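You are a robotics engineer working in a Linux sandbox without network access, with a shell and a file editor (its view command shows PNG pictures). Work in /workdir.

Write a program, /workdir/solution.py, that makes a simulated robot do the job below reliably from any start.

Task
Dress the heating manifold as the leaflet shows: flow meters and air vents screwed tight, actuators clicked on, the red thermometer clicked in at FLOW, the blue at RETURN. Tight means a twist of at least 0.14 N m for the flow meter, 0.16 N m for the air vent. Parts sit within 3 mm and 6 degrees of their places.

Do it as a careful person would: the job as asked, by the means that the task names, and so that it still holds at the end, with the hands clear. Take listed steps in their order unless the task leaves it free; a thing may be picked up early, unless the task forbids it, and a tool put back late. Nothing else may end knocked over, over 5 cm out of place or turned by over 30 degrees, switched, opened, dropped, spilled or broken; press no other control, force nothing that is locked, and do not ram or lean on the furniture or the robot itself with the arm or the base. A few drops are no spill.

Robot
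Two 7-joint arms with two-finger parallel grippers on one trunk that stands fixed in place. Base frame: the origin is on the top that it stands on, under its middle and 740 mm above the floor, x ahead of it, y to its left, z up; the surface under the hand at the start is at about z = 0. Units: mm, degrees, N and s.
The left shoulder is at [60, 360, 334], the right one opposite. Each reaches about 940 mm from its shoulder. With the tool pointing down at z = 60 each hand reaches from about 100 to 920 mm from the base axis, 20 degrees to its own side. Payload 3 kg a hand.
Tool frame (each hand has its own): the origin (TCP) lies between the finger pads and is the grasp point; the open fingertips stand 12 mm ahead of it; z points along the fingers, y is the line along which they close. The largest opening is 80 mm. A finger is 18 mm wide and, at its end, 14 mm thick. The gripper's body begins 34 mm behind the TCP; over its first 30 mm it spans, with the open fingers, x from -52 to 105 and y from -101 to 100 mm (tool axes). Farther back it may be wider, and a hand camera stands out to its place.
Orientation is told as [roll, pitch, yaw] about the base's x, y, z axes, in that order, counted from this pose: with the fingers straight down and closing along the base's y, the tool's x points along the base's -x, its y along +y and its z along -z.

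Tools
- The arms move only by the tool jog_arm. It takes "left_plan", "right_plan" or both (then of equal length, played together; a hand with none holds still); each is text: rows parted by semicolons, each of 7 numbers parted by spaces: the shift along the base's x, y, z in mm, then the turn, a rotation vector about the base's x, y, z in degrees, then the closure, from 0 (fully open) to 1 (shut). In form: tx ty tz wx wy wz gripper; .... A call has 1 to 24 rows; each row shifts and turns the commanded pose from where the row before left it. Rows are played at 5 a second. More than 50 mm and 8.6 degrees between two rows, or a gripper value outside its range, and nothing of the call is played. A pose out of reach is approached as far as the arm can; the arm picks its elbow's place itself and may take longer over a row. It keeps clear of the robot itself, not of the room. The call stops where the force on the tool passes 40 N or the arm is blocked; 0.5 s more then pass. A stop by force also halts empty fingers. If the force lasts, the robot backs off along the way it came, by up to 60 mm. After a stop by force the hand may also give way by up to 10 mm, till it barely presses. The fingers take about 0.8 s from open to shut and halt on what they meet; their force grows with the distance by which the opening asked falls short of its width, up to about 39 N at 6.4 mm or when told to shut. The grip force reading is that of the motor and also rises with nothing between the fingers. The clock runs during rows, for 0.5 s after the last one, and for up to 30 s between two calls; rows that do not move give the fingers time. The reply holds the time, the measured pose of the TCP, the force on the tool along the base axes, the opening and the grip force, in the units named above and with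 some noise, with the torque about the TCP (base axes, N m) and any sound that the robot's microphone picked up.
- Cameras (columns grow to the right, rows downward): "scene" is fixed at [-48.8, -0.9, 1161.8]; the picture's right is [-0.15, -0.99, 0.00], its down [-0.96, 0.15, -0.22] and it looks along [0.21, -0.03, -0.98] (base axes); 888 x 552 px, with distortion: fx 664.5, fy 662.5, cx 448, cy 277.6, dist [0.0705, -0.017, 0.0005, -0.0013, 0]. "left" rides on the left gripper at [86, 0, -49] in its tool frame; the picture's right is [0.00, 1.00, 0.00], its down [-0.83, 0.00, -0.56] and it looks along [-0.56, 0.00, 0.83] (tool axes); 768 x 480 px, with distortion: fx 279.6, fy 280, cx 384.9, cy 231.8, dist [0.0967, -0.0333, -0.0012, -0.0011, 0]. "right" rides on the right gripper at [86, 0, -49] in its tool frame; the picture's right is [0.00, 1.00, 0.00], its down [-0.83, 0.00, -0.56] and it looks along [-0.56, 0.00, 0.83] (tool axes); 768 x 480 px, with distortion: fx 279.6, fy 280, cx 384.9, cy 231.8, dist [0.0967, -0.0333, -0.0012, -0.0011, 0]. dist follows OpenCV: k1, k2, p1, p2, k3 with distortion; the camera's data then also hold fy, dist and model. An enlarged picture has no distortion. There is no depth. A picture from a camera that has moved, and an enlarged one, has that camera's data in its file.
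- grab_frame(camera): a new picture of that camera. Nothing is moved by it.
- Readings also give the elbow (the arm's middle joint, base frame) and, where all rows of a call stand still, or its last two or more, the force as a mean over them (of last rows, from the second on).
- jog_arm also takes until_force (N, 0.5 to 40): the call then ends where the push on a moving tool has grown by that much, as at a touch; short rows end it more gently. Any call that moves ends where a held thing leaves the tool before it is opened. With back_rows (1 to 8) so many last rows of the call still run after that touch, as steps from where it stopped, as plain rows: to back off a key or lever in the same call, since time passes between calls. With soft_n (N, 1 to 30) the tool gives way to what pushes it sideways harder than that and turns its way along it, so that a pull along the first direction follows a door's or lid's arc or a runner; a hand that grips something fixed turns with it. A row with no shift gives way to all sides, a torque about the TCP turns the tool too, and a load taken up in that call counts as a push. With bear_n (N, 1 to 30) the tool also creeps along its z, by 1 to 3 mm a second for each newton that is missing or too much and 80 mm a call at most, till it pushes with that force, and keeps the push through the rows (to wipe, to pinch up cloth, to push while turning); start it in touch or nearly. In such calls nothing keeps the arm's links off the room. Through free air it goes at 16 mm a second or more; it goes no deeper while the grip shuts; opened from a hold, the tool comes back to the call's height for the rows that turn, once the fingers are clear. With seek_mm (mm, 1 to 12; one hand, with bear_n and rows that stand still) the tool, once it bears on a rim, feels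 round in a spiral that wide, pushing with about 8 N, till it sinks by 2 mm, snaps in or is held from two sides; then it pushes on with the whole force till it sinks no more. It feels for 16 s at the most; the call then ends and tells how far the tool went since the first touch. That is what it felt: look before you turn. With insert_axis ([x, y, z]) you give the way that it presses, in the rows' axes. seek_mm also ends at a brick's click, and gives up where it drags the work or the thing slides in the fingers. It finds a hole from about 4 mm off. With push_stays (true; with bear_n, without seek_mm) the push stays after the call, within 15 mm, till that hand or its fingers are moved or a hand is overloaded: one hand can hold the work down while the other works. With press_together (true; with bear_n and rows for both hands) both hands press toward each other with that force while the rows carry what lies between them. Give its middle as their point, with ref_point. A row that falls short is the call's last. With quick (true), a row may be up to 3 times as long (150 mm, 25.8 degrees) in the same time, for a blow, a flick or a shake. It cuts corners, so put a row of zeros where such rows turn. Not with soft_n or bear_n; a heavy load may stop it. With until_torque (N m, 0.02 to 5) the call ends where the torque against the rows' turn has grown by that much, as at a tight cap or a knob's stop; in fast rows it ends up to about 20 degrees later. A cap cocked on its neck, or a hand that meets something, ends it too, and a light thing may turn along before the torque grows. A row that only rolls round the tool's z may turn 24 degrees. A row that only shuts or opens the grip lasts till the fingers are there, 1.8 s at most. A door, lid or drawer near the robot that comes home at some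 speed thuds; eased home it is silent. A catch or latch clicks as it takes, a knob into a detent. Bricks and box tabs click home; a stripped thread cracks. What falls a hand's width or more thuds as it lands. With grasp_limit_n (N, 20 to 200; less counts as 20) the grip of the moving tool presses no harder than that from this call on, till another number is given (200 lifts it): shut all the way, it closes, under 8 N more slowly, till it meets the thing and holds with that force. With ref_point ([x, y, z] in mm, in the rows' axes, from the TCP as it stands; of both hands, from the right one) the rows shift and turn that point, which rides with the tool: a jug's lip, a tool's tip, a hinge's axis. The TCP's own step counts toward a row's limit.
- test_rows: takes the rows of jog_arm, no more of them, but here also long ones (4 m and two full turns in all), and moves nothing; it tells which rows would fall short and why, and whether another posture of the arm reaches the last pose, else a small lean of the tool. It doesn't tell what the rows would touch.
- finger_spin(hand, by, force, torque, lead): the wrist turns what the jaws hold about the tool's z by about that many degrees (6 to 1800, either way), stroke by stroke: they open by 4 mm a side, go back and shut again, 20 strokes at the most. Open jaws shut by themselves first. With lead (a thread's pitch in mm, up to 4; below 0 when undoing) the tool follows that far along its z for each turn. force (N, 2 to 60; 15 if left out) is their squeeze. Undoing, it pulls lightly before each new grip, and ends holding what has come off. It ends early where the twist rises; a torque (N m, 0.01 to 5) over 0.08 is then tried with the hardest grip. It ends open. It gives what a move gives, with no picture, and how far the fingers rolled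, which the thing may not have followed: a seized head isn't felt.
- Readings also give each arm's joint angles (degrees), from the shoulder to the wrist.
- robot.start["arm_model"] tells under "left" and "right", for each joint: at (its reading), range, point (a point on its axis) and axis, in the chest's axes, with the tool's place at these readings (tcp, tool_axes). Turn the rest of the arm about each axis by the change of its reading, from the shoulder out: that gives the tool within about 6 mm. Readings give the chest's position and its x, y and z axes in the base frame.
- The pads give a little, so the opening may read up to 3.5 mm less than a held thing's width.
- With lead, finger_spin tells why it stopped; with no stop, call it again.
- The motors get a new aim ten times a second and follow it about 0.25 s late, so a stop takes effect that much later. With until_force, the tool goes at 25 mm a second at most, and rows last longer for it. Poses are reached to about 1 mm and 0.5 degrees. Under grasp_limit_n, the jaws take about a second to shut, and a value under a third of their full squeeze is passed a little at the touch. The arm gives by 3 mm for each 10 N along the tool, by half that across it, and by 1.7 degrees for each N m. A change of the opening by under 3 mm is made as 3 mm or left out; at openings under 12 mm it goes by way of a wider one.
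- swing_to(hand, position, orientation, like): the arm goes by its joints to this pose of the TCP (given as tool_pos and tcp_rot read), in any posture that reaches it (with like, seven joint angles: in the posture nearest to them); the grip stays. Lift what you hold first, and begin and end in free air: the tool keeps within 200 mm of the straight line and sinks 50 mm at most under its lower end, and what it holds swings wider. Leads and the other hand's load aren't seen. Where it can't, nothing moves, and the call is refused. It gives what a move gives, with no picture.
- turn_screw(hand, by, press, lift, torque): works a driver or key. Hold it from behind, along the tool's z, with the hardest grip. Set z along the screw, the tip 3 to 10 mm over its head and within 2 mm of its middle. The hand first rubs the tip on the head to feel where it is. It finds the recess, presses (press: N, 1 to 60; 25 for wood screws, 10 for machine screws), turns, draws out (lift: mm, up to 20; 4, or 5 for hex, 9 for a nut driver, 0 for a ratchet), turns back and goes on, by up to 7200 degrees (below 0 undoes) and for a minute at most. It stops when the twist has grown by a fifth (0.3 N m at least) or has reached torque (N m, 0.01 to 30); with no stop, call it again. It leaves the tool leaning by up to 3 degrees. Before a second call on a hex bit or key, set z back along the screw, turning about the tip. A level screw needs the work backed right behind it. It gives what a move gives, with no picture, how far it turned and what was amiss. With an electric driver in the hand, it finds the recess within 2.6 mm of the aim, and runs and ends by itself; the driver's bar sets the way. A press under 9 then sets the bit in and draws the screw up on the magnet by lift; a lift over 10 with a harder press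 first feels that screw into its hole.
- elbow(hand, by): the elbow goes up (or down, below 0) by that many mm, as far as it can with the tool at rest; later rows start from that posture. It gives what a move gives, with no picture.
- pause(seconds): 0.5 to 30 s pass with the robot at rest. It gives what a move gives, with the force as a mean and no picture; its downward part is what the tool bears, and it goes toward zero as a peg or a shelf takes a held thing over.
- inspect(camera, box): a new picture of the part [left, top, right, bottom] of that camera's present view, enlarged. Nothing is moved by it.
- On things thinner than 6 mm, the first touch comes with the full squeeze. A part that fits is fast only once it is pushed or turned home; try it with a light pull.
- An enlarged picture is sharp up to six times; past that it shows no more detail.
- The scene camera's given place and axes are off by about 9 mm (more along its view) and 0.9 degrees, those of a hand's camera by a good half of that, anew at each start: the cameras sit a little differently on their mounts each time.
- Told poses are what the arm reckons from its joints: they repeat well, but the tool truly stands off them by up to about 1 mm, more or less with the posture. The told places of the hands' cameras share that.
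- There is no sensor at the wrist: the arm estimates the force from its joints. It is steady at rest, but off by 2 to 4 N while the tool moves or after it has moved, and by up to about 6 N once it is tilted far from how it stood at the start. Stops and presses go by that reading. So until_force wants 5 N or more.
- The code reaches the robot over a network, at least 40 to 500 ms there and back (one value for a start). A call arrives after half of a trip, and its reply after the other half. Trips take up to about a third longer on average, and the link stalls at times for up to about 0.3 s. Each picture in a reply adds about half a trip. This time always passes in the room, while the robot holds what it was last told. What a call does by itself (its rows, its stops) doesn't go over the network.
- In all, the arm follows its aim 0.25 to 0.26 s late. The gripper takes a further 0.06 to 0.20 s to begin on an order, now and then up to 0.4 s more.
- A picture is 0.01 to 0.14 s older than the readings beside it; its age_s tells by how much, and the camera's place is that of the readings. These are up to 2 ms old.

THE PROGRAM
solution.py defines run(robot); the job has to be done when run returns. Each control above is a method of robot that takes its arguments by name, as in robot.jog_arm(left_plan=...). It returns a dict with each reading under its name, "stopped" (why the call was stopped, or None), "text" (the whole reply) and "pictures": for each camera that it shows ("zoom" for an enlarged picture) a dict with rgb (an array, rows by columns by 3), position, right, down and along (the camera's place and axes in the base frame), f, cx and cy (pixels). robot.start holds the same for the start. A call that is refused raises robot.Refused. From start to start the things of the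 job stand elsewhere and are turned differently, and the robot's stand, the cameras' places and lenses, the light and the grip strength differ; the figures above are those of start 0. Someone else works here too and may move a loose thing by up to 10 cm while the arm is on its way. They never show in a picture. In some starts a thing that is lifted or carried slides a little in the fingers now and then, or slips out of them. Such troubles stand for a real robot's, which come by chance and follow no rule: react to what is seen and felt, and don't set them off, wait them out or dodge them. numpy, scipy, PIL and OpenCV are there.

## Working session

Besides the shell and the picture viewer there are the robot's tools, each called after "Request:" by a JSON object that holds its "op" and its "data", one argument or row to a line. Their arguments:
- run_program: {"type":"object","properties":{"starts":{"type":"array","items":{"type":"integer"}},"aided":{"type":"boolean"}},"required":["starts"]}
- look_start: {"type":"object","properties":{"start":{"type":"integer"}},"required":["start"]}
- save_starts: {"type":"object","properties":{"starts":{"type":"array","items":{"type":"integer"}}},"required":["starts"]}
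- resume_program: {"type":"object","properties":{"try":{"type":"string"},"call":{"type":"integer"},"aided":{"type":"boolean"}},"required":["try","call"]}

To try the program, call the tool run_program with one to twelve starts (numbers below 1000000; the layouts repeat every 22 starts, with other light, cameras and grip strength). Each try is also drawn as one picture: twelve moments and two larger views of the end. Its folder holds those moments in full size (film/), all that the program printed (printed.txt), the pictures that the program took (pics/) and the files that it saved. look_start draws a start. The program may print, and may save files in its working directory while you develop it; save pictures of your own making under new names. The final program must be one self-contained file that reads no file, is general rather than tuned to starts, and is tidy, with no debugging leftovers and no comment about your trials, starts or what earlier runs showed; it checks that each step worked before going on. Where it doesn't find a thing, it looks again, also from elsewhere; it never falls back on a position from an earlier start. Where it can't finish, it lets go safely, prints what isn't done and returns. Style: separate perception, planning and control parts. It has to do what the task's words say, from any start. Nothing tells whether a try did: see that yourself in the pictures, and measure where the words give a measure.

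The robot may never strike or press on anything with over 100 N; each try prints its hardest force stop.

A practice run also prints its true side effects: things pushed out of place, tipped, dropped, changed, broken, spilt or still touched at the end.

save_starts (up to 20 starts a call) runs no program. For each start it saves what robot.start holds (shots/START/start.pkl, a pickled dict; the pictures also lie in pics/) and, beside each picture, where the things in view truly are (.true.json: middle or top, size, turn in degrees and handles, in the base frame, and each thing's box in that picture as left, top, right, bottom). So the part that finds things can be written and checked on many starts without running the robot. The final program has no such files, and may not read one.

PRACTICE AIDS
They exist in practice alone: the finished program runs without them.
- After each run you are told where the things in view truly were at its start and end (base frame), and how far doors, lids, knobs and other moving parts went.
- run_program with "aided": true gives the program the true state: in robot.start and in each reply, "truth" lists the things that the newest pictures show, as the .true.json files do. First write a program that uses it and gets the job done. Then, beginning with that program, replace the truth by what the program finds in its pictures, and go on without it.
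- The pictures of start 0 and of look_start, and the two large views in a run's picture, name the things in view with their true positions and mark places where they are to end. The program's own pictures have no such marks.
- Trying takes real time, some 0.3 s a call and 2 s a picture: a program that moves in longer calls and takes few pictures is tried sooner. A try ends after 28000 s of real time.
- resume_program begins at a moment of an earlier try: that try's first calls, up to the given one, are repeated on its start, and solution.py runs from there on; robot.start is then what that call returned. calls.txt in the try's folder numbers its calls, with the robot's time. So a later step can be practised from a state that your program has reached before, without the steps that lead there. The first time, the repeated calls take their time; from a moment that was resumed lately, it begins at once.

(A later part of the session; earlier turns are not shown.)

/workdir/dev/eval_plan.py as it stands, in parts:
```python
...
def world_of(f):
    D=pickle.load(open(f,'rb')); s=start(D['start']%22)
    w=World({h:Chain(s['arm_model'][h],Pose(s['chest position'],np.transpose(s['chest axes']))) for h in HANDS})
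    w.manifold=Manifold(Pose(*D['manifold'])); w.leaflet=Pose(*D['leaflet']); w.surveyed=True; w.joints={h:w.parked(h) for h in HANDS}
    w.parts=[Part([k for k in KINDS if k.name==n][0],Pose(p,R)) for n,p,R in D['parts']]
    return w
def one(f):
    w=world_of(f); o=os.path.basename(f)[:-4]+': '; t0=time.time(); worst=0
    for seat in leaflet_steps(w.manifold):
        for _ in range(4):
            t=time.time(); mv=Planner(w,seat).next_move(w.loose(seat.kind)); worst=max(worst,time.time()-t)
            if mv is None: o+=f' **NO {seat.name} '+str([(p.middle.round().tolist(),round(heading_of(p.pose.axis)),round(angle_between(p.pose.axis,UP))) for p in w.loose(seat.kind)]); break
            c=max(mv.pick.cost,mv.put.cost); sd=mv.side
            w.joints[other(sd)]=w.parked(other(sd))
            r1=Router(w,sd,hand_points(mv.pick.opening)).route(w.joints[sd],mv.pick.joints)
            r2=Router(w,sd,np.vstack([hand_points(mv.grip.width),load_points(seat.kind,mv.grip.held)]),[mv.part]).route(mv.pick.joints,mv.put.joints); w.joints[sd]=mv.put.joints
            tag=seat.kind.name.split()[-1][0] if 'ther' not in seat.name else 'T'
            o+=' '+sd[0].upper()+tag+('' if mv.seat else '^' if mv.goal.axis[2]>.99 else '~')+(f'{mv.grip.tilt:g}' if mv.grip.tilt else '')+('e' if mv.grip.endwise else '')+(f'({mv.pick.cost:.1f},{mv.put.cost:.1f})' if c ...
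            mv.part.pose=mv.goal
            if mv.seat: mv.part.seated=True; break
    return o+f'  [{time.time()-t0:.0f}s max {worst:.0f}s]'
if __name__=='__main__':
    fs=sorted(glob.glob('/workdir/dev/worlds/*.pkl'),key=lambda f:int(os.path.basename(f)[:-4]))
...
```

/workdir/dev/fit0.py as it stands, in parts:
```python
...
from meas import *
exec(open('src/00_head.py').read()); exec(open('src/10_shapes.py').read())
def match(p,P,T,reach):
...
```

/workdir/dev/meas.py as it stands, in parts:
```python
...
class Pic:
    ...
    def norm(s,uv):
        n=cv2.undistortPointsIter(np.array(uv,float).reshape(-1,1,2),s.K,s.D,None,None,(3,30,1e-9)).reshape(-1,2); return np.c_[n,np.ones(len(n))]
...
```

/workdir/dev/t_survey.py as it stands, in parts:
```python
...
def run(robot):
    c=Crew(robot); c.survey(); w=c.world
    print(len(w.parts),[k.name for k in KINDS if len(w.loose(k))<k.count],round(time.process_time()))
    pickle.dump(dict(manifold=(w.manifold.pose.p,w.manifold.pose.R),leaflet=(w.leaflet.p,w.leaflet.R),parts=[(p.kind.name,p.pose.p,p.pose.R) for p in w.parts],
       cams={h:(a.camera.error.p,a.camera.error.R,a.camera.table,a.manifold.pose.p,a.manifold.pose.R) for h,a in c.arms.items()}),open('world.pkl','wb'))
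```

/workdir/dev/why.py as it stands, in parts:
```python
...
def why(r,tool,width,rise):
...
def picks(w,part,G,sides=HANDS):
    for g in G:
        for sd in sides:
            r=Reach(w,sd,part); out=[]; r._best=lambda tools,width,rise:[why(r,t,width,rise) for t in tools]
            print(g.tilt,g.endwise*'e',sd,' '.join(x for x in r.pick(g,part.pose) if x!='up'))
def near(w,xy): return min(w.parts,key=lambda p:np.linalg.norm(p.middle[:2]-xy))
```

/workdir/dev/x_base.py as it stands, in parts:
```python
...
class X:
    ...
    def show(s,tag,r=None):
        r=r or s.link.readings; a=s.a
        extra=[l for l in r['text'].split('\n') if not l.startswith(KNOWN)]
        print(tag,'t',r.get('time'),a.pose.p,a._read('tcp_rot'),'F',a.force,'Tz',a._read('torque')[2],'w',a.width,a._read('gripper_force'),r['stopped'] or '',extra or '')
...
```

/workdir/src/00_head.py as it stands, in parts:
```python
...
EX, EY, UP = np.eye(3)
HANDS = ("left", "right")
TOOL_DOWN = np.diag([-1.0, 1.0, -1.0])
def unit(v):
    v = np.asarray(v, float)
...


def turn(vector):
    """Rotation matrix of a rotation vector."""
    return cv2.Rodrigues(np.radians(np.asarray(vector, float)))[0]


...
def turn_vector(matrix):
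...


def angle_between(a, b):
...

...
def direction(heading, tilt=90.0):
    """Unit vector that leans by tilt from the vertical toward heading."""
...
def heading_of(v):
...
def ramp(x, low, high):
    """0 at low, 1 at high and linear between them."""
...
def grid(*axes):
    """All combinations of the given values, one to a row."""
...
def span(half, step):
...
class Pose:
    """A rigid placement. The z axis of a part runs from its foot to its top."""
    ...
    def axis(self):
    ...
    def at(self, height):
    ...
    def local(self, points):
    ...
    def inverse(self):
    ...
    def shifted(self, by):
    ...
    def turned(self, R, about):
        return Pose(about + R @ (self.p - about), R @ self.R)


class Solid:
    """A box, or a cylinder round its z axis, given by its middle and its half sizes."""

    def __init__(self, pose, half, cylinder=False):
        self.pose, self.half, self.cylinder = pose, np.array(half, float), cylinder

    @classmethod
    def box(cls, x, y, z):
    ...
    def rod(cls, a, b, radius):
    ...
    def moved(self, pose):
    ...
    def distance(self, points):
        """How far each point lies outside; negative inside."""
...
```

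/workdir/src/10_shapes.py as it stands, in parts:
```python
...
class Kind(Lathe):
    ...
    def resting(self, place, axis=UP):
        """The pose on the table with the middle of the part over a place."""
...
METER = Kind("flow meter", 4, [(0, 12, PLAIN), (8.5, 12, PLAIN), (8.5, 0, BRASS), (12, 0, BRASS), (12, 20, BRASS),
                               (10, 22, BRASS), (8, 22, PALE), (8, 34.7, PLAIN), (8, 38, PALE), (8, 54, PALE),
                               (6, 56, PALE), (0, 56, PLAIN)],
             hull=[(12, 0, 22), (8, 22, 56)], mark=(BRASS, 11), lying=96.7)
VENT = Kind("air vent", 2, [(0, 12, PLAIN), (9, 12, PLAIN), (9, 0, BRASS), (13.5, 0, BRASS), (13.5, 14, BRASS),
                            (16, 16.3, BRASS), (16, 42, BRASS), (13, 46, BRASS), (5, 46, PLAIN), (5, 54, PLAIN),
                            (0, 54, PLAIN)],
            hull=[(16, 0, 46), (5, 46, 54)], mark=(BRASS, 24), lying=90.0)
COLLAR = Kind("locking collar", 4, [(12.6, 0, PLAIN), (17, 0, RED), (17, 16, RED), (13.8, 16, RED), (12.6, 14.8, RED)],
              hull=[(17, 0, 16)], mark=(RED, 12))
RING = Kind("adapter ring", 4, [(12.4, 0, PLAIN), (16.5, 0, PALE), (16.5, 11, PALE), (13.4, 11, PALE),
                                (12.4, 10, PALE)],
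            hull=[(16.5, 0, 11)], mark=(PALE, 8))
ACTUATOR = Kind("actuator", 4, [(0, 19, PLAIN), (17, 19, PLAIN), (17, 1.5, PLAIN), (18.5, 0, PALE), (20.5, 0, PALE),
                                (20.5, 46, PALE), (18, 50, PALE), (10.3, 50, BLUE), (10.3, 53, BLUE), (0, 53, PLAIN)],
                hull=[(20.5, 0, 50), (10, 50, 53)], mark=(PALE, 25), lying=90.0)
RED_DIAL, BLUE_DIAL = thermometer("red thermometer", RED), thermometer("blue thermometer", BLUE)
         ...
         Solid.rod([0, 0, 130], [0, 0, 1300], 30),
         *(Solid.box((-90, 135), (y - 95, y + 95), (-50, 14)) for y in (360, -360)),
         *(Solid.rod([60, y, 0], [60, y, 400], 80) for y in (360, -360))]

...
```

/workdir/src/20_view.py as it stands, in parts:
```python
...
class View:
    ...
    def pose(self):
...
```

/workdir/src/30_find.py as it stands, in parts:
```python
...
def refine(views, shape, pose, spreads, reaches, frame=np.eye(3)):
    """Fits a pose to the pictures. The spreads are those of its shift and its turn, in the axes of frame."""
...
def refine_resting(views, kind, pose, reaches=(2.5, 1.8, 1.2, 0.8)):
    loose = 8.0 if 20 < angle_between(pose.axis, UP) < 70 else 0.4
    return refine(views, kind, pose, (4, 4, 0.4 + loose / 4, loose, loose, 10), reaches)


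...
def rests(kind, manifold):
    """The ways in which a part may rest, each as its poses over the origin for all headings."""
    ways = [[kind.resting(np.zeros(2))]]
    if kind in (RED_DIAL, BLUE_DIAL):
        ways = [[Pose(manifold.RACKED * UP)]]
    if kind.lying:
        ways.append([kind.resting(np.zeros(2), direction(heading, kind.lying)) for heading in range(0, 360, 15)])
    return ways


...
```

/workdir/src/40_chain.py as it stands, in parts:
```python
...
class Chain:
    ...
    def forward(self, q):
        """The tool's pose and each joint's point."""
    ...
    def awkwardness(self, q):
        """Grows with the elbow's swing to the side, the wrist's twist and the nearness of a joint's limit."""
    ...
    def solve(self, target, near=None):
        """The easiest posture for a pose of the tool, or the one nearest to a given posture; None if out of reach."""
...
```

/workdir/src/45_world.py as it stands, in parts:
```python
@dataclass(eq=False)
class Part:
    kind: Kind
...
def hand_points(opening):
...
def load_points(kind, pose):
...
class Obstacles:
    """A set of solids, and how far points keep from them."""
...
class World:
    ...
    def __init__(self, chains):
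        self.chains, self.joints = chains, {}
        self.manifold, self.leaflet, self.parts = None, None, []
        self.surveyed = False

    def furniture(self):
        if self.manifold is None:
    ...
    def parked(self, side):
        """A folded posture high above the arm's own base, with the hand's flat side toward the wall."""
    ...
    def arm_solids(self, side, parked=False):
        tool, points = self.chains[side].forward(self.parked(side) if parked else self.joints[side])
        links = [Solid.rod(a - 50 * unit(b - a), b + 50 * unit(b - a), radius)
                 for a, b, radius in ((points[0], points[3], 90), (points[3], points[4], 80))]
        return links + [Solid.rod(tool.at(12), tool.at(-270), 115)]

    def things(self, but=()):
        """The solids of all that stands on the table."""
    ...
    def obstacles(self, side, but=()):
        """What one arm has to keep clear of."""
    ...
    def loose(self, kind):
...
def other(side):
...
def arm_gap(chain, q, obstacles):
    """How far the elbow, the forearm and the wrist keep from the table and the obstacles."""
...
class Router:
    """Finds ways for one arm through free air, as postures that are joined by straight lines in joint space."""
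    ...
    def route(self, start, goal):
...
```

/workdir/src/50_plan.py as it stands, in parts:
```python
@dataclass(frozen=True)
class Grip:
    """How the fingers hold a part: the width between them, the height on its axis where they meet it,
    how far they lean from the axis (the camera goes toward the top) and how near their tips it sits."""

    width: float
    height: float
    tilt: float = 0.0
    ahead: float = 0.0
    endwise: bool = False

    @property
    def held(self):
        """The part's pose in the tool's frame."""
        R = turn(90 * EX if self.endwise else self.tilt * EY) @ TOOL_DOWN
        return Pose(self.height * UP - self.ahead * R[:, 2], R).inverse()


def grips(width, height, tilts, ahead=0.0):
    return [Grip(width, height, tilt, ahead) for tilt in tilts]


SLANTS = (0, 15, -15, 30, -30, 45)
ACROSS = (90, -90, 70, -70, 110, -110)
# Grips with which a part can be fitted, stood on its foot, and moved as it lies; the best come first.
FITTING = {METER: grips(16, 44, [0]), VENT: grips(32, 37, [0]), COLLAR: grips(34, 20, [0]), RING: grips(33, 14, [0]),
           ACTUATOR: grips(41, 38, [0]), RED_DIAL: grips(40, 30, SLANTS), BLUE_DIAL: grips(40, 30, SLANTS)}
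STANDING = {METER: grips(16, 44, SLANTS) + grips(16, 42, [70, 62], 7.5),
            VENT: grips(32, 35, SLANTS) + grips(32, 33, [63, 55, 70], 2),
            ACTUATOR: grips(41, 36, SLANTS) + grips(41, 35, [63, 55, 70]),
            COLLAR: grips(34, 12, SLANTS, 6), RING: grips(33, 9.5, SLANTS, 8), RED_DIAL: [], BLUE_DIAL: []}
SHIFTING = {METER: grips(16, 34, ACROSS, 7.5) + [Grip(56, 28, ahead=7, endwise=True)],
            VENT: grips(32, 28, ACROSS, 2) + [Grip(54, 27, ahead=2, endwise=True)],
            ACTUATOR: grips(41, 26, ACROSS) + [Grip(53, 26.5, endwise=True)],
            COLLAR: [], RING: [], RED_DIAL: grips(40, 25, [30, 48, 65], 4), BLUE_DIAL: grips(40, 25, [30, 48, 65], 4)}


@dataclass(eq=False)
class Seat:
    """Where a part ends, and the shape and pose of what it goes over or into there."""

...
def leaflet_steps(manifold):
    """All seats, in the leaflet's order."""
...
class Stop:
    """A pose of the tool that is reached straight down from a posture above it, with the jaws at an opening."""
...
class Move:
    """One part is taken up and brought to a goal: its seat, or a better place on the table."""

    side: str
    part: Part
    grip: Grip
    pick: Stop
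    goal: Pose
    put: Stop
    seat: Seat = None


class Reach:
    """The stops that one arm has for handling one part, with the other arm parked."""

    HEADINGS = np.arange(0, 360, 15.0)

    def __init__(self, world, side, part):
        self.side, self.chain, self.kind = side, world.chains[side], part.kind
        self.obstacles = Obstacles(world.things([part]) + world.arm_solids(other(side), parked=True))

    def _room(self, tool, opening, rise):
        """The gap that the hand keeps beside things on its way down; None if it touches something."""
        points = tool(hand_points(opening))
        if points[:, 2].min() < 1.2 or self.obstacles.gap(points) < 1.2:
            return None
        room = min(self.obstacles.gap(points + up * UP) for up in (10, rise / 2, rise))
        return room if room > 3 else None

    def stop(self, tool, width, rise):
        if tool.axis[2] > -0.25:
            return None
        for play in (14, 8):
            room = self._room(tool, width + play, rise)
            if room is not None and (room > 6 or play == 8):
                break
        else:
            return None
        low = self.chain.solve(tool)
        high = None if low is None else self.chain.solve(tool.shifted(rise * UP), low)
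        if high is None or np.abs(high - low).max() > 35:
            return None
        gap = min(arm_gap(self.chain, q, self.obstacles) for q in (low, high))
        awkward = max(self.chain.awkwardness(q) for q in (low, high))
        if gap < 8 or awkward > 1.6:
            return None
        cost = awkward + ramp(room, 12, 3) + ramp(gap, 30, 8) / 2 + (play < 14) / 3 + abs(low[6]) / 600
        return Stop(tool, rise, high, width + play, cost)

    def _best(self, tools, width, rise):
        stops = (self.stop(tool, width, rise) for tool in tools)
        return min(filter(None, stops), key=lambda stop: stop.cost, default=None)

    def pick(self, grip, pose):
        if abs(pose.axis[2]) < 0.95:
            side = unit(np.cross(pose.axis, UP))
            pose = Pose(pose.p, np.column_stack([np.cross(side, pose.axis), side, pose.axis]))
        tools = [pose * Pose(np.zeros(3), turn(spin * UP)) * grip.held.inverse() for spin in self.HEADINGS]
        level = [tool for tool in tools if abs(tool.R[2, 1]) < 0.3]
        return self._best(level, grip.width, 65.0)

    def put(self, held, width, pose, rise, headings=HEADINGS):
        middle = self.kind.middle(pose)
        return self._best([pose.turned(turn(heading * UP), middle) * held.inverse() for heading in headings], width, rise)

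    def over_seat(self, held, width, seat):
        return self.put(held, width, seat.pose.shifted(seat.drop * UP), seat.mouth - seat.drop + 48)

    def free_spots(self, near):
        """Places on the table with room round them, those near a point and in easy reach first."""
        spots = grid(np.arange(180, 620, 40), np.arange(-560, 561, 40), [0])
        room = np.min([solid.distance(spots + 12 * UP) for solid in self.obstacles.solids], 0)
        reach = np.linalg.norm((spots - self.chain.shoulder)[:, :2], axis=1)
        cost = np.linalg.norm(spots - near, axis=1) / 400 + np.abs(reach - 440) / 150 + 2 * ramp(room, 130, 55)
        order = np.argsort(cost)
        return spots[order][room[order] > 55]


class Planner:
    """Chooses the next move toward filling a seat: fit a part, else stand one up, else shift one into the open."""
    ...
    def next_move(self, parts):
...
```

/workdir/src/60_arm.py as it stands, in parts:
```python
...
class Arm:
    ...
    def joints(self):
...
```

View /workdir/v/m.png

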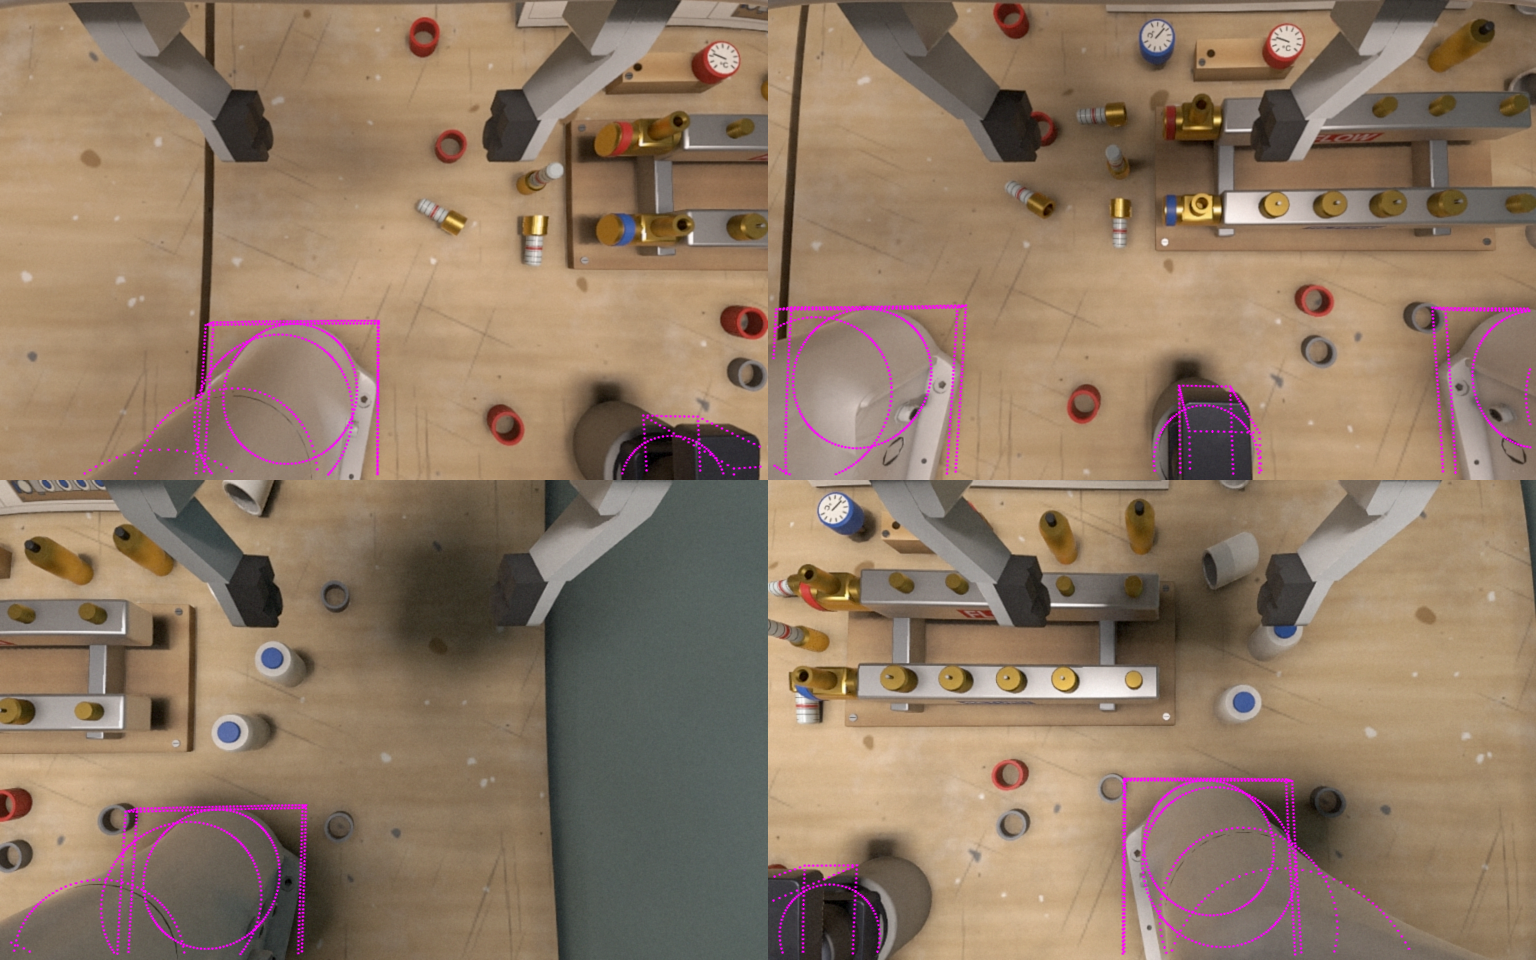

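```bash
cd /workdir && python3 - <<'E'
def sub(f,a,b,n=1):
    s=open(f).read(); assert a in s,(f,a); open(f,'w').write(s.replace(a,b,n))
sub('src/10_shapes.py','''         *(Solid.box((-90, 135), (y - 95, y + 95), (-50, 14)) for y in (360, -360)),
         *(Solid.rod([60, y, 0], [60, y, 400], 80) for y in (360, -360))]''','''         *(solid.moved(Pose([60, y, 0])) for y in (360, -360)
           for solid in (Solid.box((-155, 28), (-95, 95), (-50, 20)), Solid.box((-155, 0), (-75, 75), (0, 130)),
                         Solid.rod(-50 * UP, 70 * UP, 74), Solid.rod(70 * UP, 400 * UP, 64)))]''')
sub('src/45_world.py','''        links = [Solid.rod(a - 50 * unit(b - a), b + 50 * unit(b - a), radius)
                 for a, b, radius in ((points[0], points[3], 90), (points[3], points[4], 80))]
        return links + [Solid.rod(tool.at(12), tool.at(-270), 115)]''','''        links = [Solid.rod(a - 50 * unit(b - a), b + 50 * unit(b - a), radius)
                 for a, b, radius in ((points[0], points[3], 90), (points[3], points[4], 80))]
        pivot = 130 * direction(joints[0] + 90)
        return links + [Solid.rod(points[0] - pivot, points[0] + pivot, 65), Solid.rod(tool.at(12), tool.at(-270), 115)]''')
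sub('src/45_world.py','''        tool, points = self.chains[side].forward(self.parked(side) if parked else self.joints[side])''','''        joints = self.parked(side) if parked else self.joints[side]
        tool, points = self.chains[side].forward(joints)''')
s=open('src/50_plan.py').read()
s='''@dataclass(frozen=True)
class Grip:
    """How the fingers hold a part: its width between them, the height on its axis where they meet it, how far they
    lean from the axis (the camera goes toward the top) and how far ahead of the TCP the axis passes.
    Skewed fingers come down turned about the vertical, and swing the part into line as they shut."""

    width: float
    height: float
    tilt: float = 0.0
    ahead: float = 0.0
    skew: float = 0.0
    endwise: bool = False

    @cached_property
    def held(self):
        """The part's pose in the tool's frame."""
        R = turn(90 * EX if self.endwise else self.tilt * EY) @ TOOL_DOWN
        return Pose(self.height * UP - self.ahead * R[:, 2], R).inverse()

    @property
    def straddle(self):
        """The opening at which the fingers first touch the part."""
        skew = np.radians(abs(self.skew))
        return self.width / np.cos(skew) + 18 * np.tan(skew)


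def fingertip_room(lean, above):
    """How far to draw leaning fingers back from a point so that their tips stay clear of the ground below it."""
    lean = np.radians(abs(lean))
    return max(0.0, 12 + 9 * np.tan(lean) - (above - 1.6) / np.cos(lean))


def upright_grips(width, height, tilts, ground=0.0):
    return [Grip(width, height, tilt, fingertip_room(tilt, height - ground)) for tilt in tilts]


def lying_grips(kind, width, heights, tilts, skews=(0,)):
    rest = kind.resting(np.zeros(2), direction(0, kind.lying))
    return [Grip(width, height, tilt, fingertip_room(kind.lying - abs(tilt), rest.at(height)[2]), skew)
            for skew in skews for height in heights for tilt in tilts]


def endwise_grip(kind):
    return Grip(kind.height, kind.height / 2, ahead=fingertip_room(15, kind.radius), endwise=True)


SLANTS, ACROSS, SKEWS = (0, 15, -15, 30, -30, 45), (90, -90, 70, -70, 110, -110), (0, 20, -20, 40, -40)
DIALS = (RED_DIAL, BLUE_DIAL)
# Grips with which a part can be fitted, put on its foot elsewhere, and moved as it lies; the best come first.
FITTING = {METER: [Grip(16, 44)], VENT: [Grip(32, 37)], COLLAR: [Grip(34, 20)], RING: [Grip(33, 14)],
           ACTUATOR: [Grip(41, 38)], **{kind: upright_grips(40, 28, SLANTS, 18.4) for kind in DIALS}}
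STANDING = {METER: upright_grips(16, 44, SLANTS) + lying_grips(METER, 16, [42], [72, 77, 67]),
            VENT: upright_grips(32, 35, SLANTS) + lying_grips(VENT, 32, [34], [63, 55, 70]),
            ACTUATOR: upright_grips(41, 36, SLANTS) + lying_grips(ACTUATOR, 41, [35], [63, 55, 70]),
            COLLAR: upright_grips(34, 12, SLANTS), RING: upright_grips(33, 9.5, SLANTS), RED_DIAL: [], BLUE_DIAL: []}
SHIFTING = {METER: lying_grips(METER, 16, [36, 46], ACROSS, SKEWS) + lying_grips(METER, 24, [11], ACROSS, SKEWS),
            VENT: lying_grips(VENT, 32, [28], ACROSS, SKEWS[:3]) + [endwise_grip(VENT)],
            ACTUATOR: lying_grips(ACTUATOR, 41, [26], ACROSS, SKEWS[:3]) + [endwise_grip(ACTUATOR)],
            COLLAR: [], RING: [], **{kind: lying_grips(kind, 40, [25], [48, 30, 65]) for kind in DIALS}}


'''+s[s.index('@dataclass(eq=False)\nclass Seat'):]
s=s.replace('''        level = [tool for tool in tools if abs(tool.R[2, 1]) < 0.3]
        return self._best(level, grip.width, 65.0)''','''        level = [tool.turned(turn(grip.skew * UP), tool.p) for tool in tools if abs(tool.R[2, 1]) < 0.3]
        return self._best(level, grip.straddle, 65.0)''')
open('src/50_plan.py','w').write(s)
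E
OMP_NUM_THREADS=1 python3 - <<'E'
exec(open('/workdir/dev/why.py').read())
print([(g.tilt,round(g.ahead,1)) for k in (METER,RING) for g in STANDING[k]],[(g.tilt,round(g.ahead,1)) for g in FITTING[RED_DIAL]])
w=world_of('dev/worlds/1.pkl')
for xy in ((109,-496),(121,-250)):
    print(xy); p=near(w,xy)
    for g in STANDING[RING]:
        for sd in HANDS:
            r=Reach(w,sd,p); r._best=lambda tools,width,rise:[why(r,t,width,rise) for t in tools]
            o=r.pick(g,p.pose); print(g.tilt,sd,{k:sum(x.startswith(k) for x in o) for k in ('hit','room','ik','arm')},sorted(x for x in o if x[:2] in('OK','aw','ar'))[:3])
import cProfile,pstats
w=world_of('dev/worlds/0.pkl'); seat=leaflet_steps(w.manifold)[0]
cProfile.run('Planner(w,seat).next_move(w.loose(METER))','/tmp/p'); pstats.Stats('/tmp/p').sort_stats('cumtime').print_stats(14)
E
```

```text
[(0, 0.0), (15, 0.0), (-15, 0.0), (30, 0.0), (-30, 0.0), (45, 0.0), (72, np.float64(7.6)), (77, np.float64(7.0)), (67, np.float64(8.2)), (0, np.float64(4.1)), (15, np.float64(6.2)), (-15, np.float64(6.2)), (30, np.float64(8.1)), (-30, np.float64(8.1)), (45, np.float64(9.8))] [(0, np.float64(4.0)), (15, np.float64(6.1)), (-15, np.float64(6.1)), (30, np.float64(8.0)), (-30, np.float64(8.0)), (45, np.float64(9.7))]
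(109, -496)
0 left {'hit': 18, 'room': 6, 'ik': 0, 'arm': 0} []
0 right {'hit': 18, 'room': 0, 'ik': 6, 'arm': 0} []
15 left {'hit': 21, 'room': 1, 'ik': 2, 'arm': 0} []
15 right {'hit': 21, 'room': 1, 'ik': 0, 'arm': 0} ['awk2.2[-52, 25, 7, 161, 141, -11, -155]', 'awk3.0[-105, 28, 36, 161, 141, -12, -107]']
-15 left {'hit': 17, 'room': 1, 'ik': 6, 'arm': 0} []
-15 right {'hit': 17, 'room': 1, 'ik': 0, 'arm': 0} ['awk2.2[-52, 25, 7, 161, 141, -11, 25]', 'awk2.4[-83, 25, -11, 161, -141, -12, -28]', 'awk2.6[-65, 26, 15, 160, 141, -13, 34]']
30 left {'hit': 16, 'room': 0, 'ik': 8, 'arm': 0} []
30 right {'hit': 16, 'room': 0, 'ik': 8, 'arm': 0} []
-30 left {'hit': 16, 'room': 0, 'ik': 8, 'arm': 0} []
-30 right {'hit': 16, 'room': 0, 'ik': 8, 'arm': 0} []
45 left {'hit': 15, 'room': 1, 'ik': 8, 'arm': 0} []
45 right {'hit': 15, 'room': 1, 'ik': 5, 'arm': 0} ['OK0.9', 'OK1.1', 'OK1.4']
(121, -250)
0 left {'hit': 24, 'room': 0, 'ik': 0, 'arm': 0} []
0 right {'hit': 24, 'room': 0, 'ik': 0, 'arm': 0} []
15 left {'hit': 24, 'room': 0, 'ik': 0, 'arm': 0} []
15 right {'hit': 24, 'room': 0, 'ik': 0, 'arm': 0} []
-15 left {'hit': 24, 'room': 0, 'ik': 0, 'arm': 0} []
-15 right {'hit': 24, 'room': 0, 'ik': 0, 'arm': 0} []
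30 left {'hit': 22, 'room': 0, 'ik': 0, 'arm': 0} ['OK1.1', 'OK1.9']
30 right {'hit': 22, 'room': 0, 'ik': 2, 'arm': 0} []
-30 left {'hit': 24, 'room': 0, 'ik': 0, 'arm': 0} []
-30 right {'hit': 24, 'room': 0, 'ik': 0, 'arm': 0} []
45 left {'hit': 24, 'room': 0, 'ik': 0, 'arm': 0} []
45 right {'hit': 24, 'room': 0, 'ik': 0, 'arm': 0} []
Sun Dec 27 16:23:41 2026    /tmp/p

         1612212 function calls (1604461 primitive calls) in 1.841 seconds

   Ordered by: cumulative time
   List reduced from 215 to 14 due to restriction <14>

   ncalls  tottime  percall  cumtime  percall filename:lineno(function)
        1    0.000    0.000    1.841    1.841 {built-in method builtins.exec}
        1    0.000    0.000    1.841    1.841 <string>:1(<module>)
        1    0.000    0.000    1.841    1.841 <string>:1263(next_move)
        4    0.000    0.000    1.816    0.454 <string>:1238(_stands)
      169    0.000    0.000    1.703    0.010 <string>:1179(_best)
 7921/170    0.003    0.000    1.703    0.010 {built-in method builtins.min}
     2785    0.001    0.000    1.702    0.001 <string>:1180(<genexpr>)
     2616    0.004    0.000    1.701    0.001 <string>:1159(stop)
        6    0.000    0.000    1.355    0.226 <string>:1222(_fits)
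      421    0.007    0.000    1.007    0.002 <string>:809(solve)
      830    0.138    0.000    0.961    0.001 <string>:780(_postures)
       85    0.004    0.000    0.952    0.011 <string>:1191(put)
       84    0.008    0.000    0.852    0.010 <string>:1183(pick)
        3    0.000    0.000    0.655    0.218 <string>:1218(_seating)
```

```bash
cd /workdir && sed -i 's/(0, 15, -15, 30, -30, 45), (90/(0, 15, -15, 25, -25, 35, 45), (90/' src/50_plan.py && sed -i "s/+('e' if mv.grip.endwise else '')/+('e' if mv.grip.endwise else '')+(f's{mv.grip.skew:g}' if mv.grip.skew else '')/" dev/eval_plan.py && OMP_NUM_THREADS=1 timeout 570 python3 dev/eval_plan.py
```

```text
0:  Rm^72 Rm Lm^72 Rm Rm~90 Rm^72 Rm Rm~-70s-20 Lm^72 Lm Lv **NO air vent at RETURN [([464.0, -263.0, 15.0], -169, 90)] Rc Rc Lc Lc^45 Lc LT RT Lr **NO adapter ring 2 [([252.0, -422.0, 5.0], -100, 0), ([584.0, -314.0, 6.0], 59, 0), ([295.0, -322.0, 6.0], -104, 0)] Lr^15!R2 Lr Lr^-15 Lr La Ra^63 Ra Ra^70 Ra La^70 La  [173s max 129s]
1:  Rm Rm^72 Rm Rm~-70 Rm^72 Rm **NO flow meter 4 [([354.0, 108.0, 11.0], 92, 97)] Lv Lv Rc Lc Lc Lc^15(1.8,0.0)!R1!R2 Lc LT LT Rr **NO adapter ring 2 [([109.0, -496.0, 6.0], -61, 0), ([121.0, -250.0, 5.0], 125, 0), ([82.0, -137.0, 5.0], -85, 0)] Lr^25(2.0,0.0) Lr **NO adapter ring 4 [([109.0, -496.0, 6.0], -61, 0), ([82.0, -137.0, 5.0], -85, 0)] La^-15 La La^15 La Ra~-70 Ra~90 Ra~-90 Ra~90 Ra~90 Ra~-90 Ra~90 Ra~90  [263s max 26s]
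2:  Rm^72 Rm Lm^72 Lm Lm^72 Lm **NO flow meter 4 [([400.0, 239.0, 10.0], 170, 97)] Lv **NO air vent at RETURN [([483.0, -161.0, 16.0], 92, 90)] Rc Lc Lc Lc^45 Lc LT LT Rr^25 Rr **NO adapter ring 2 [([435.0, -235.0, 5.0], 154, 0), ([182.0, -540.0, 6.0], 121, 0), ([157.0, -252.0, 6.0], 49, 0)] Rr^35 Lr Lr^25 Lr La^70!R2 La Ra^63 Ra Ra~-90 Ra~90 Ra~-90 Ra~90 Ra~90 Ra~-90 Ra~90 Ra~90  [317s max 110s]
3:  Rm Rm Rm Rm~110s-20 Rm^72 Rm Rv~90 Rv^63 Rv **NO air vent at RETURN [([474.0, -0.0, 16.0], 164, 90)] Rc Lc Rc Rc RT RT Rr **NO adapter ring 2 [([209.0, 61.0, 6.0], -68, 0), ([88.0, -228.0, 6.0], -57, 0), ([102.0, 6.0, 5.0], 28, 0)] Rr Lr^45!R2 Lr Ra Ra^63 Ra Ra^63 Ra Ra^70 La!R1  [108s max 77s]
```

```bash
cd /workdir && pkill -f eval_plan; cat >> dev/why.py <<'E'
def fill(w,n):
    S=leaflet_steps(w.manifold)
    for s in S[:n]: w.parts.append(Part(s.kind,s.pose,True))
    return S
def tally(o): return {k:n for k in ('up','table','hit','room','ik','arm','awk','OK') if (n:=sum(x.startswith(k) for x in o))}
def spy(w,sd,p):
    r=Reach(w,sd,p); r._best=lambda tools,width,rise:[why(r,t,width,rise) for t in tools]; return r
E
OMP_NUM_THREADS=1 timeout 500 python3 - <<'E'
exec(open('/workdir/dev/why.py').read())
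w=world_of('dev/worlds/2.pkl'); p=near(w,(400,239)); w.parts=[q for q in w.parts if q.kind is not METER or q is p]; S=fill(w,3)
print('FM start2'); picks(w,p,STANDING[METER][-3:])
g=FITTING[METER][0]
for sd in HANDS: print(sd,tally(spy(w,sd,p).over_seat(g.held,g.width,S[3])))
for n,xy in ((2,(483,-161)),(0,(464,-263)),(3,(474,0))):
    w=world_of(f'dev/worlds/{n}.pkl'); p=near(w,xy); w.parts=[q for q in w.parts if q.kind not in(METER,VENT) or q is p]; S=fill(w,5)
    print('vent',n,w.manifold.pose.local(p.middle),heading_of(p.pose.axis),w.manifold.pose.local(w.leaflet.p)); picks(w,p,STANDING[VENT][-3:-2]+SHIFTING[VENT][:6]+SHIFTING[VENT][-1:],['right'])
    g=FITTING[VENT][0]
    for sd in HANDS: print(sd,tally(spy(w,sd,p).over_seat(g.held,g.width,S[5])))
E
```

```text
FM start2
72  left table1 table-6 table-6
72  right table1 table-6 table-6
77  left table1 table-6 table-6
77  right table1 table-6 table-6
67  left table1 table-6 table-6
67  right table1 table-6 table-6
left {'OK': 24}
right {'awk': 1, 'OK': 23}
vent 2 [197.94 -95.02  15.91] 91.79699988537811 [235.38 -80.02   0.  ]
63  right hit19@20,101,-34 table-7 table-7
90  right hit19@-20,101,-34 table-5 table-5
-90  right table-5 hit19@20,-101,-34 table-5
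70  right hit19@21,101,-34 table-7 table-7
-70  right table-7 hit19@-21,-101,-34 table-7
110  right hit19@-21,100,-34 table-7 table-7
-110  right table-7 hit19@21,-100,-34 table-7
0.0 e right table-75 table-49 table-23 table1 hit15@99,6,-45 hit56@110,0,-62 hit37@10,51,-13 table1 table1 table-7 table-23
left {'arm': 1, 'OK': 23}
right {'ik': 24}
vent 0 [ 179.49 -248.34   15.45] -168.87607440823 [240.87 -47.92   0.  ]
63  right table1 table-8 table-8
90  right OK1.4 table-5 table-5
-90  right table-5 hit19@110,12,-62 table-5
70  right table1 table-7 table-7
-70  right table-7 table1 table-7
110  right table1 table-7 table-7
-110  right table-7 table1 table-7
0.0 e right table-75 table-49 table-24 table1 hit19@10,-101,-34 hit19@21,-101,-34 hit60@-21,80,-89 table1 table1 table-7 table-23
left {'arm': 1, 'OK': 23}
right {'ik': 24}
vent 3 [ 189.31 -134.83   15.58] 164.27202419577677 [244.69 -60.5    0.  ]
63  right table1 table-7 table-7
90  right hit15@95,-13,-40 table-5 table-5
-90  right table-5 hit19@110,-13,-62 table-5
70  right hit15@87,6,-64 table-7 table-7
-70  right table-7 hit60@-21,101,-108 table-7
110  right OK0.2 table-7 table-7
-110  right table-7 hit19@110,-12,-62 table-7
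0.0 e right table-75 table-49 table-24 table1 hit15@0,100,-34 hit19@-21,-101,-34 hit19@-21,-101,-34 table1 table1 table-7 table-23
left {'awk': 2, 'OK': 22}
right {'arm': 2, 'OK': 22}
```

```bash
cd /workdir && python3 - <<'E'
def sub(f,a,b,n=1):
    s=open(f).read(); assert a in s,(f,a); open(f,'w').write(s.replace(a,b,n))
sub('src/30_find.py','''    loose = 8.0 if 20 < angle_between(pose.axis, UP) < 70 else 0.4
    return refine(views, kind, pose, (4, 4, 0.4 + loose / 4, loose, loose, 10), reaches)
''','''    """Fits a part that rests on the table. Only a thermometer may lean on something at an angle of its own."""
    tilt = angle_between(pose.axis, UP)
    if 20 < tilt < 70:
        return refine(views, kind, pose, (4, 4, 2, 8, 8, 10), reaches)
    fitted = refine(views, kind, pose, (4, 4, 0.4, 0.4, 0.4, 10), reaches)
    if tilt <= 20:
        return Pose([*kind.middle(fitted)[:2], pose.p[2]])
    return kind.resting(kind.middle(fitted), direction(heading_of(fitted.axis), kind.lying))
''')
sub('dev/eval_plan.py',"    return w\n","""    for p in w.parts:
        t=angle_between(p.pose.axis,UP)
        if t<20: p.pose=Pose([*p.middle[:2],6*(p.kind in DIALS)])
        elif t>70: p.pose=p.kind.resting(p.middle,direction(heading_of(p.pose.axis),p.kind.lying))
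    return w
""")
s=open('src/50_plan.py').read()
s=s[:s.index('class Reach:')]+'''class Reach:
    """The stops that one arm has for handling one part, with the other arm parked."""

    RISE = 65.0

    def __init__(self, world, side, part, coming=()):
        self.side, self.chain, self.kind = side, world.chains[side], part.kind
        self.obstacles = Obstacles([*world.things([part]), *world.arm_solids(other(side), parked=True), *coming])
        self.barred = world.barred[side]

    def _room(self, tool, width, rise):
        """The gap that the hand keeps beside things on its way down, and the play of its jaws; None if it touches."""
        if tool.axis[2] > -0.25 or any(tool.is_near(barred, 15, 12) for barred in self.barred):
            return None
        best = None
        for play in (8, 14):
            points = tool(hand_points(round(width + play)))
            if points[:, 2].min() < 1 or self.obstacles.gap(points) < 1:
                break
            room = self.obstacles.gap(np.vstack([points + up * UP for up in (6, rise / 2, rise)]))
            if room > (2.5 if play == 8 else 5):
                best = room, play
        return best

    def _stop(self, tool, opening, rise, cost):
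        low = self.chain.solve(tool)
        high = None if low is None else self.chain.solve(tool.shifted(rise * UP), low)
        if high is None or np.abs(high - low).max() > 35:
            return None
        gap = min(arm_gap(self.chain, q, self.obstacles) for q in (low, high))
        awkward = max(self.chain.awkwardness(q) for q in (low, high))
        if gap < 8 or awkward > 1.6:
            return None
        return Stop(tool, rise, high, opening, cost + awkward + ramp(gap, 30, 8) / 2 + abs(low[6] + 45) / 600)

    def _best(self, tools, width, rise):
        free = [(ramp(room[0], 14, 2) + (14 - room[1]) / 20, width + room[1], tool)
                for tool in tools if (room := self._room(tool, width, rise))]
        best = None
        for cost, opening, tool in sorted(free, key=lambda entry: entry[0]):
            if best and best.cost < cost + 0.15:
                break
            stop = self._stop(tool, opening, rise, cost)
            if stop and (best is None or stop.cost < best.cost):
                best = stop
        return best

    def pick(self, grip, pose):
        if pose.axis[2] > 0.95:
            spins = np.arange(0, 360, 10)
        else:
            side = unit(np.cross(pose.axis, UP))
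            pose = Pose(pose.p, np.column_stack([np.cross(side, pose.axis), side, pose.axis]))
            spins = np.r_[span(25, 5), 180 + span(25, 5)] if grip.endwise else (0, 180)
        tools = [pose * Pose(np.zeros(3), turn(spin * UP)) * grip.held.inverse() for spin in spins]
        return self._best([tool.turned(turn(grip.skew * UP), tool.p) for tool in tools], grip.straddle, self.RISE)

    def put(self, held, width, pose, headings, rise=RISE):
        middle = self.kind.middle(pose)
        return self._best([pose.turned(turn(heading * UP), middle) * held.inverse() for heading in headings], width, rise)

    def over_seat(self, held, width, seat):
        return self.put(held, width, seat.pose.shifted(seat.drop * UP), np.arange(0, 360, 4), seat.mouth - seat.drop + 48)

    def free_spots(self, near):
        """Places on the table with room round them, those near a point and in easy reach first."""
        spots = grid(np.arange(180, 620, 50), np.arange(-550, 551, 50), [0])
        room = np.min([solid.distance(spots + 12 * UP) for solid in self.obstacles.solids], 0)
        reach = np.linalg.norm((spots - self.chain.shoulder)[:, :2], axis=1)
        cost = np.linalg.norm(spots - near, axis=1) / 400 + np.abs(reach - 440) / 150 + 2 * ramp(room, 130, 55)
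        order = np.argsort(cost)
        return spots[order][room[order] > 55]


class Planner:
    """Chooses the next move toward filling a seat: fit a part, else stand one up, else shift one into the open.
    The coming solids are those of parts that will be on the manifold when it is this seat's turn."""

    def __init__(self, world, seat, coming=()):
        self.seat = seat
        self.now = cache(lambda side, part: Reach(world, side, part))
        self.then = cache(lambda side, part: Reach(world, side, part, coming))
        self.seating = cache(lambda side, part, grip: self.then(side, part).over_seat(grip.held, grip.width, seat))

    def fits(self, part, pose):
        """Ways to fit a part from a pose; more slanted grips are tried only while none is easy."""
        moves = []
        for grip in FITTING[part.kind]:
            for side in HANDS:
                pick = self.then(side, part).pick(grip, pose)
                if pick and (put := self.seating(side, part, grip)):
                    moves.append(Move(side, part, grip, pick, self.seat.pose, put, self.seat))
            if any(move.cost < 1.2 for move in moves):
                break
        return moves

    def _picks(self, table, part, pose):
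        """The easiest ways to take a part up with the grips of a table, some for each arm."""
        ways = []
        for side in HANDS:
            picks = [(pick.cost + grip.cost, side, grip, pick) for grip in table[part.kind]
                     if (pick := self.now(side, part).pick(grip, pose))]
            ways += sorted(picks, key=lambda entry: entry[0])[:2]
        return [entry[1:] for entry in sorted(ways, key=lambda entry: entry[0])]

    def stands(self, part, pose):
        """Ways to put a part on its foot where it can be fitted from."""
        for side, grip, pick in self._picks(STANDING, part, pose):
            reach, moves = self.now(side, part), []
            for spot in reach.free_spots(pose.p)[:50]:
                goal = part.kind.resting(spot)
                put = reach.put(grip.held, grip.width, goal, np.arange(0, 360, 20))
                if put and put.cost < 1.6 and any(move.pick.cost < 1 for move in self.fits(part, goal)):
                    moves.append(Move(side, part, grip, pick, goal, put))
                    if put.cost < 0.7 or len(moves) == 5:
                        break
            if moves:
                return moves
        return []

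    def shifts(self, part, pose):
        """A way to lay a part down where it can be stood up or fitted from."""
        middle = part.kind.middle(pose)
        for side, grip, pick in self._picks(SHIFTING, part, pose):
            reach, lying = self.now(side, part), pick.tool * grip.held
            for spot, heading in itertools.product(reach.free_spots(middle)[:10], (0, 60, -60, 120, -120, 180)):
                goal = lying.turned(turn(heading * UP), middle).shifted((spot - middle) * [1, 1, 0])
                put = reach.put(grip.held, grip.width, goal, [0])
                if put and put.cost < 1.2 and any(move.pick.cost < 1 for move in
                                                  self.fits(part, goal) or self.stands(part, goal)):
                    return [Move(side, part, grip, pick, goal, put)]
        return []

    def next_move(self, parts):
        if not any(self.seating(side, parts[0], grip) for grip in FITTING[self.seat.kind] for side in HANDS):
            return None
        for ways in (self.fits, self.stands, self.shifts):
            moves = [move for part in parts for move in ways(part, part.pose)]
            if moves:
                return min(moves, key=lambda move: move.cost)
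        return None


'''
s=s.replace('''    seat: Seat = None


class Reach''','''    seat: Seat = None

    @property
    def cost(self):
        return self.pick.cost + self.put.cost + self.grip.cost


class Reach''')
s=s.replace('''        return self.width / np.cos(skew) + 18 * np.tan(skew)
''','''        return self.width / np.cos(skew) + 18 * np.tan(skew)

    @property
    def cost(self):
        """Skewed, slanted and shallow grips are less sure."""
        return abs(self.skew) / 50 + abs(np.sin(np.radians(2 * self.tilt))) / 4 + ramp(self.ahead, 6, 12) + self.endwise / 4
''')
s=s.replace("R = turn(90 * EX if self.endwise else self.tilt * EY) @ TOOL_DOWN","R = turn(90 * EY) @ turn(90 * UP) @ TOOL_DOWN if self.endwise else turn(self.tilt * EY) @ TOOL_DOWN")
s=s.replace("ahead=fingertip_room(15, kind.radius)","ahead=fingertip_room(25, kind.radius)")
open('src/50_plan.py','w').write(s)
sub('src/00_head.py','''        return Pose(about + R @ (self.p - about), R @ self.R)
''','''        return Pose(about + R @ (self.p - about), R @ self.R)

    def offset_to(self, other):
        """The shift and the rotation vector that lead to another pose."""
        return np.r_[other.p - self.p, turn_vector(other.R @ self.R.T)]

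    def is_near(self, other, distance, angle):
        return np.linalg.norm(other.p - self.p) < distance and np.linalg.norm(self.offset_to(other)[3:]) < angle
''')
sub('src/45_world.py','''        self.surveyed = False
''','''        self.surveyed = False
        self.barred = {side: [] for side in HANDS}
''')
s=open('dev/eval_plan.py').read()
a=s.index('def one(f)'); b=s.index("if __name__")
s=s[:a]+'''def show(w,mv):
    c=max(mv.pick.cost,mv.put.cost); sd=mv.side; k=mv.part.kind
    w.joints[other(sd)]=w.parked(other(sd))
    r1=Router(w,sd,hand_points(round(mv.pick.opening))).route(w.joints[sd],mv.pick.joints)
    r2=Router(w,sd,np.vstack([hand_points(mv.grip.width),load_points(k,mv.grip.held)]),[mv.part]).route(mv.pick.joints,mv.put.joints); w.joints[sd]=mv.put.joints
    r3=Router(w,sd,hand_points(round(mv.put.opening))).route(w.joints[sd],w.parked(sd))
    mv.part.pose=mv.goal; mv.part.seated=bool(mv.seat)
    return ' '+sd[0].upper()+(k.name.split()[-1][0] if k not in DIALS else 'T')+('' if mv.seat else '^' if mv.goal.axis[2]>.99 else '~')+(f'{mv.grip.tilt:g}' if mv.grip.tilt else '')+('e' if mv.grip.endwise else '')+(f's{mv.grip.skew:g}' if mv.grip.skew else '')+(f'({mv.pick.cost:.1f},{mv.put.cost:.1f})' if c>1.5 else '')+''.join(f'!R{i}' for i,r in enumerate((r1,r2,r3),1) if r is None)
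def desc(L): return str([(p.middle.round().astype(int).tolist()[:2],round(heading_of(p.pose.axis)),round(angle_between(p.pose.axis,UP))) for p in L])
def one(f):
    w=world_of(f); o=os.path.basename(f)[:-4]+': '; t0=time.time(); worst=0; S=leaflet_steps(w.manifold)
    coming=[x for s in S[:4] for x in Part(s.kind,s.pose).solids]
    for p in w.loose(VENT):
        for _ in range(3):
            mv=Planner(w,S[4],coming).next_move([p])
            if mv is None: o+=' **NO early '+desc([p]); break
            if mv.seat: break
            o+=show(w,mv)
    o+=' |'
    for seat in S:
        for _ in range(3):
            if not w.loose(seat.kind): o+=' missing'; break
            t=time.time(); mv=Planner(w,seat).next_move(w.loose(seat.kind)); worst=max(worst,time.time()-t)
            if mv is None: o+=f' **NO {seat.name} '+desc(w.loose(seat.kind)); break
            o+=show(w,mv)
            if mv.seat: break
    return o+f'  [{time.time()-t0:.0f}s max {worst:.0f}s]'
'''+s[b:]
open('dev/eval_plan.py','w').write(s)
E
OMP_NUM_THREADS=1 timeout 500 python3 dev/eval_plan.py 0 1 2 3
```

```text
0:  Rv~90 Rv^63 | Rm^72 Rm Lm^72 Lm Rm~90 Rm^72 Rm Rm~-70s-20 Rm^72 Rm Lv Rv^ Lv Rc Rc Lc Lc^45 Lc LT RT Lr Lr Lr^-15 Lr Rr^-25!R2 Lr La Ra^70 Ra Ra^70 Ra La^70 La  [88s max 8s]
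1:  | Rm Rm^72 Rm Lm^72 Lm Rm~-90s-20 Rm^72 Lm Lv!R3 Lv!R3 Lc Rc Lc Lc^15(1.8,0.1)!R1!R2 Lc LT LT Rr Lr(1.9,0.7) Rr^45 Lr Lr^25(1.9,0.1) Lr La^-15!R2 La Ra^70 La Ra^70 La Ra~e Ra^70 La!R1  [154s max 28s]
2:  **NO early [([483, -161], 92, 90)] | Rm^72 Rm Lm^72 Lm Rm^72 Lm Lm^72(1.7,0.4) Lm Lv!R3 **NO air vent at RETURN [([483, -161], 92, 90)] Lc Rc Lc Lc^45 Lc LT LT Rr^25 Rr Lr^25 Lr Rr^35 Lr Rr^25 Lr La^70!R2 La Ra^63 Ra Ra~-90 Ra^70 La Ra~e Ra^70 La  [167s max 27s]
3:  Lv~110 Lv^63 Rv~90 Rv^63 | Rm Lm Rm!R1 Rm~110s-20!R3 Lm^67 Lm Lv Rv Lc Rc Rc Rc RT RT Rr Rr Lr^-25 Lr Lr^-25 Lr Ra Ra^63 Ra La^70 La Ra^70 Ra  [64s max 6s]
```

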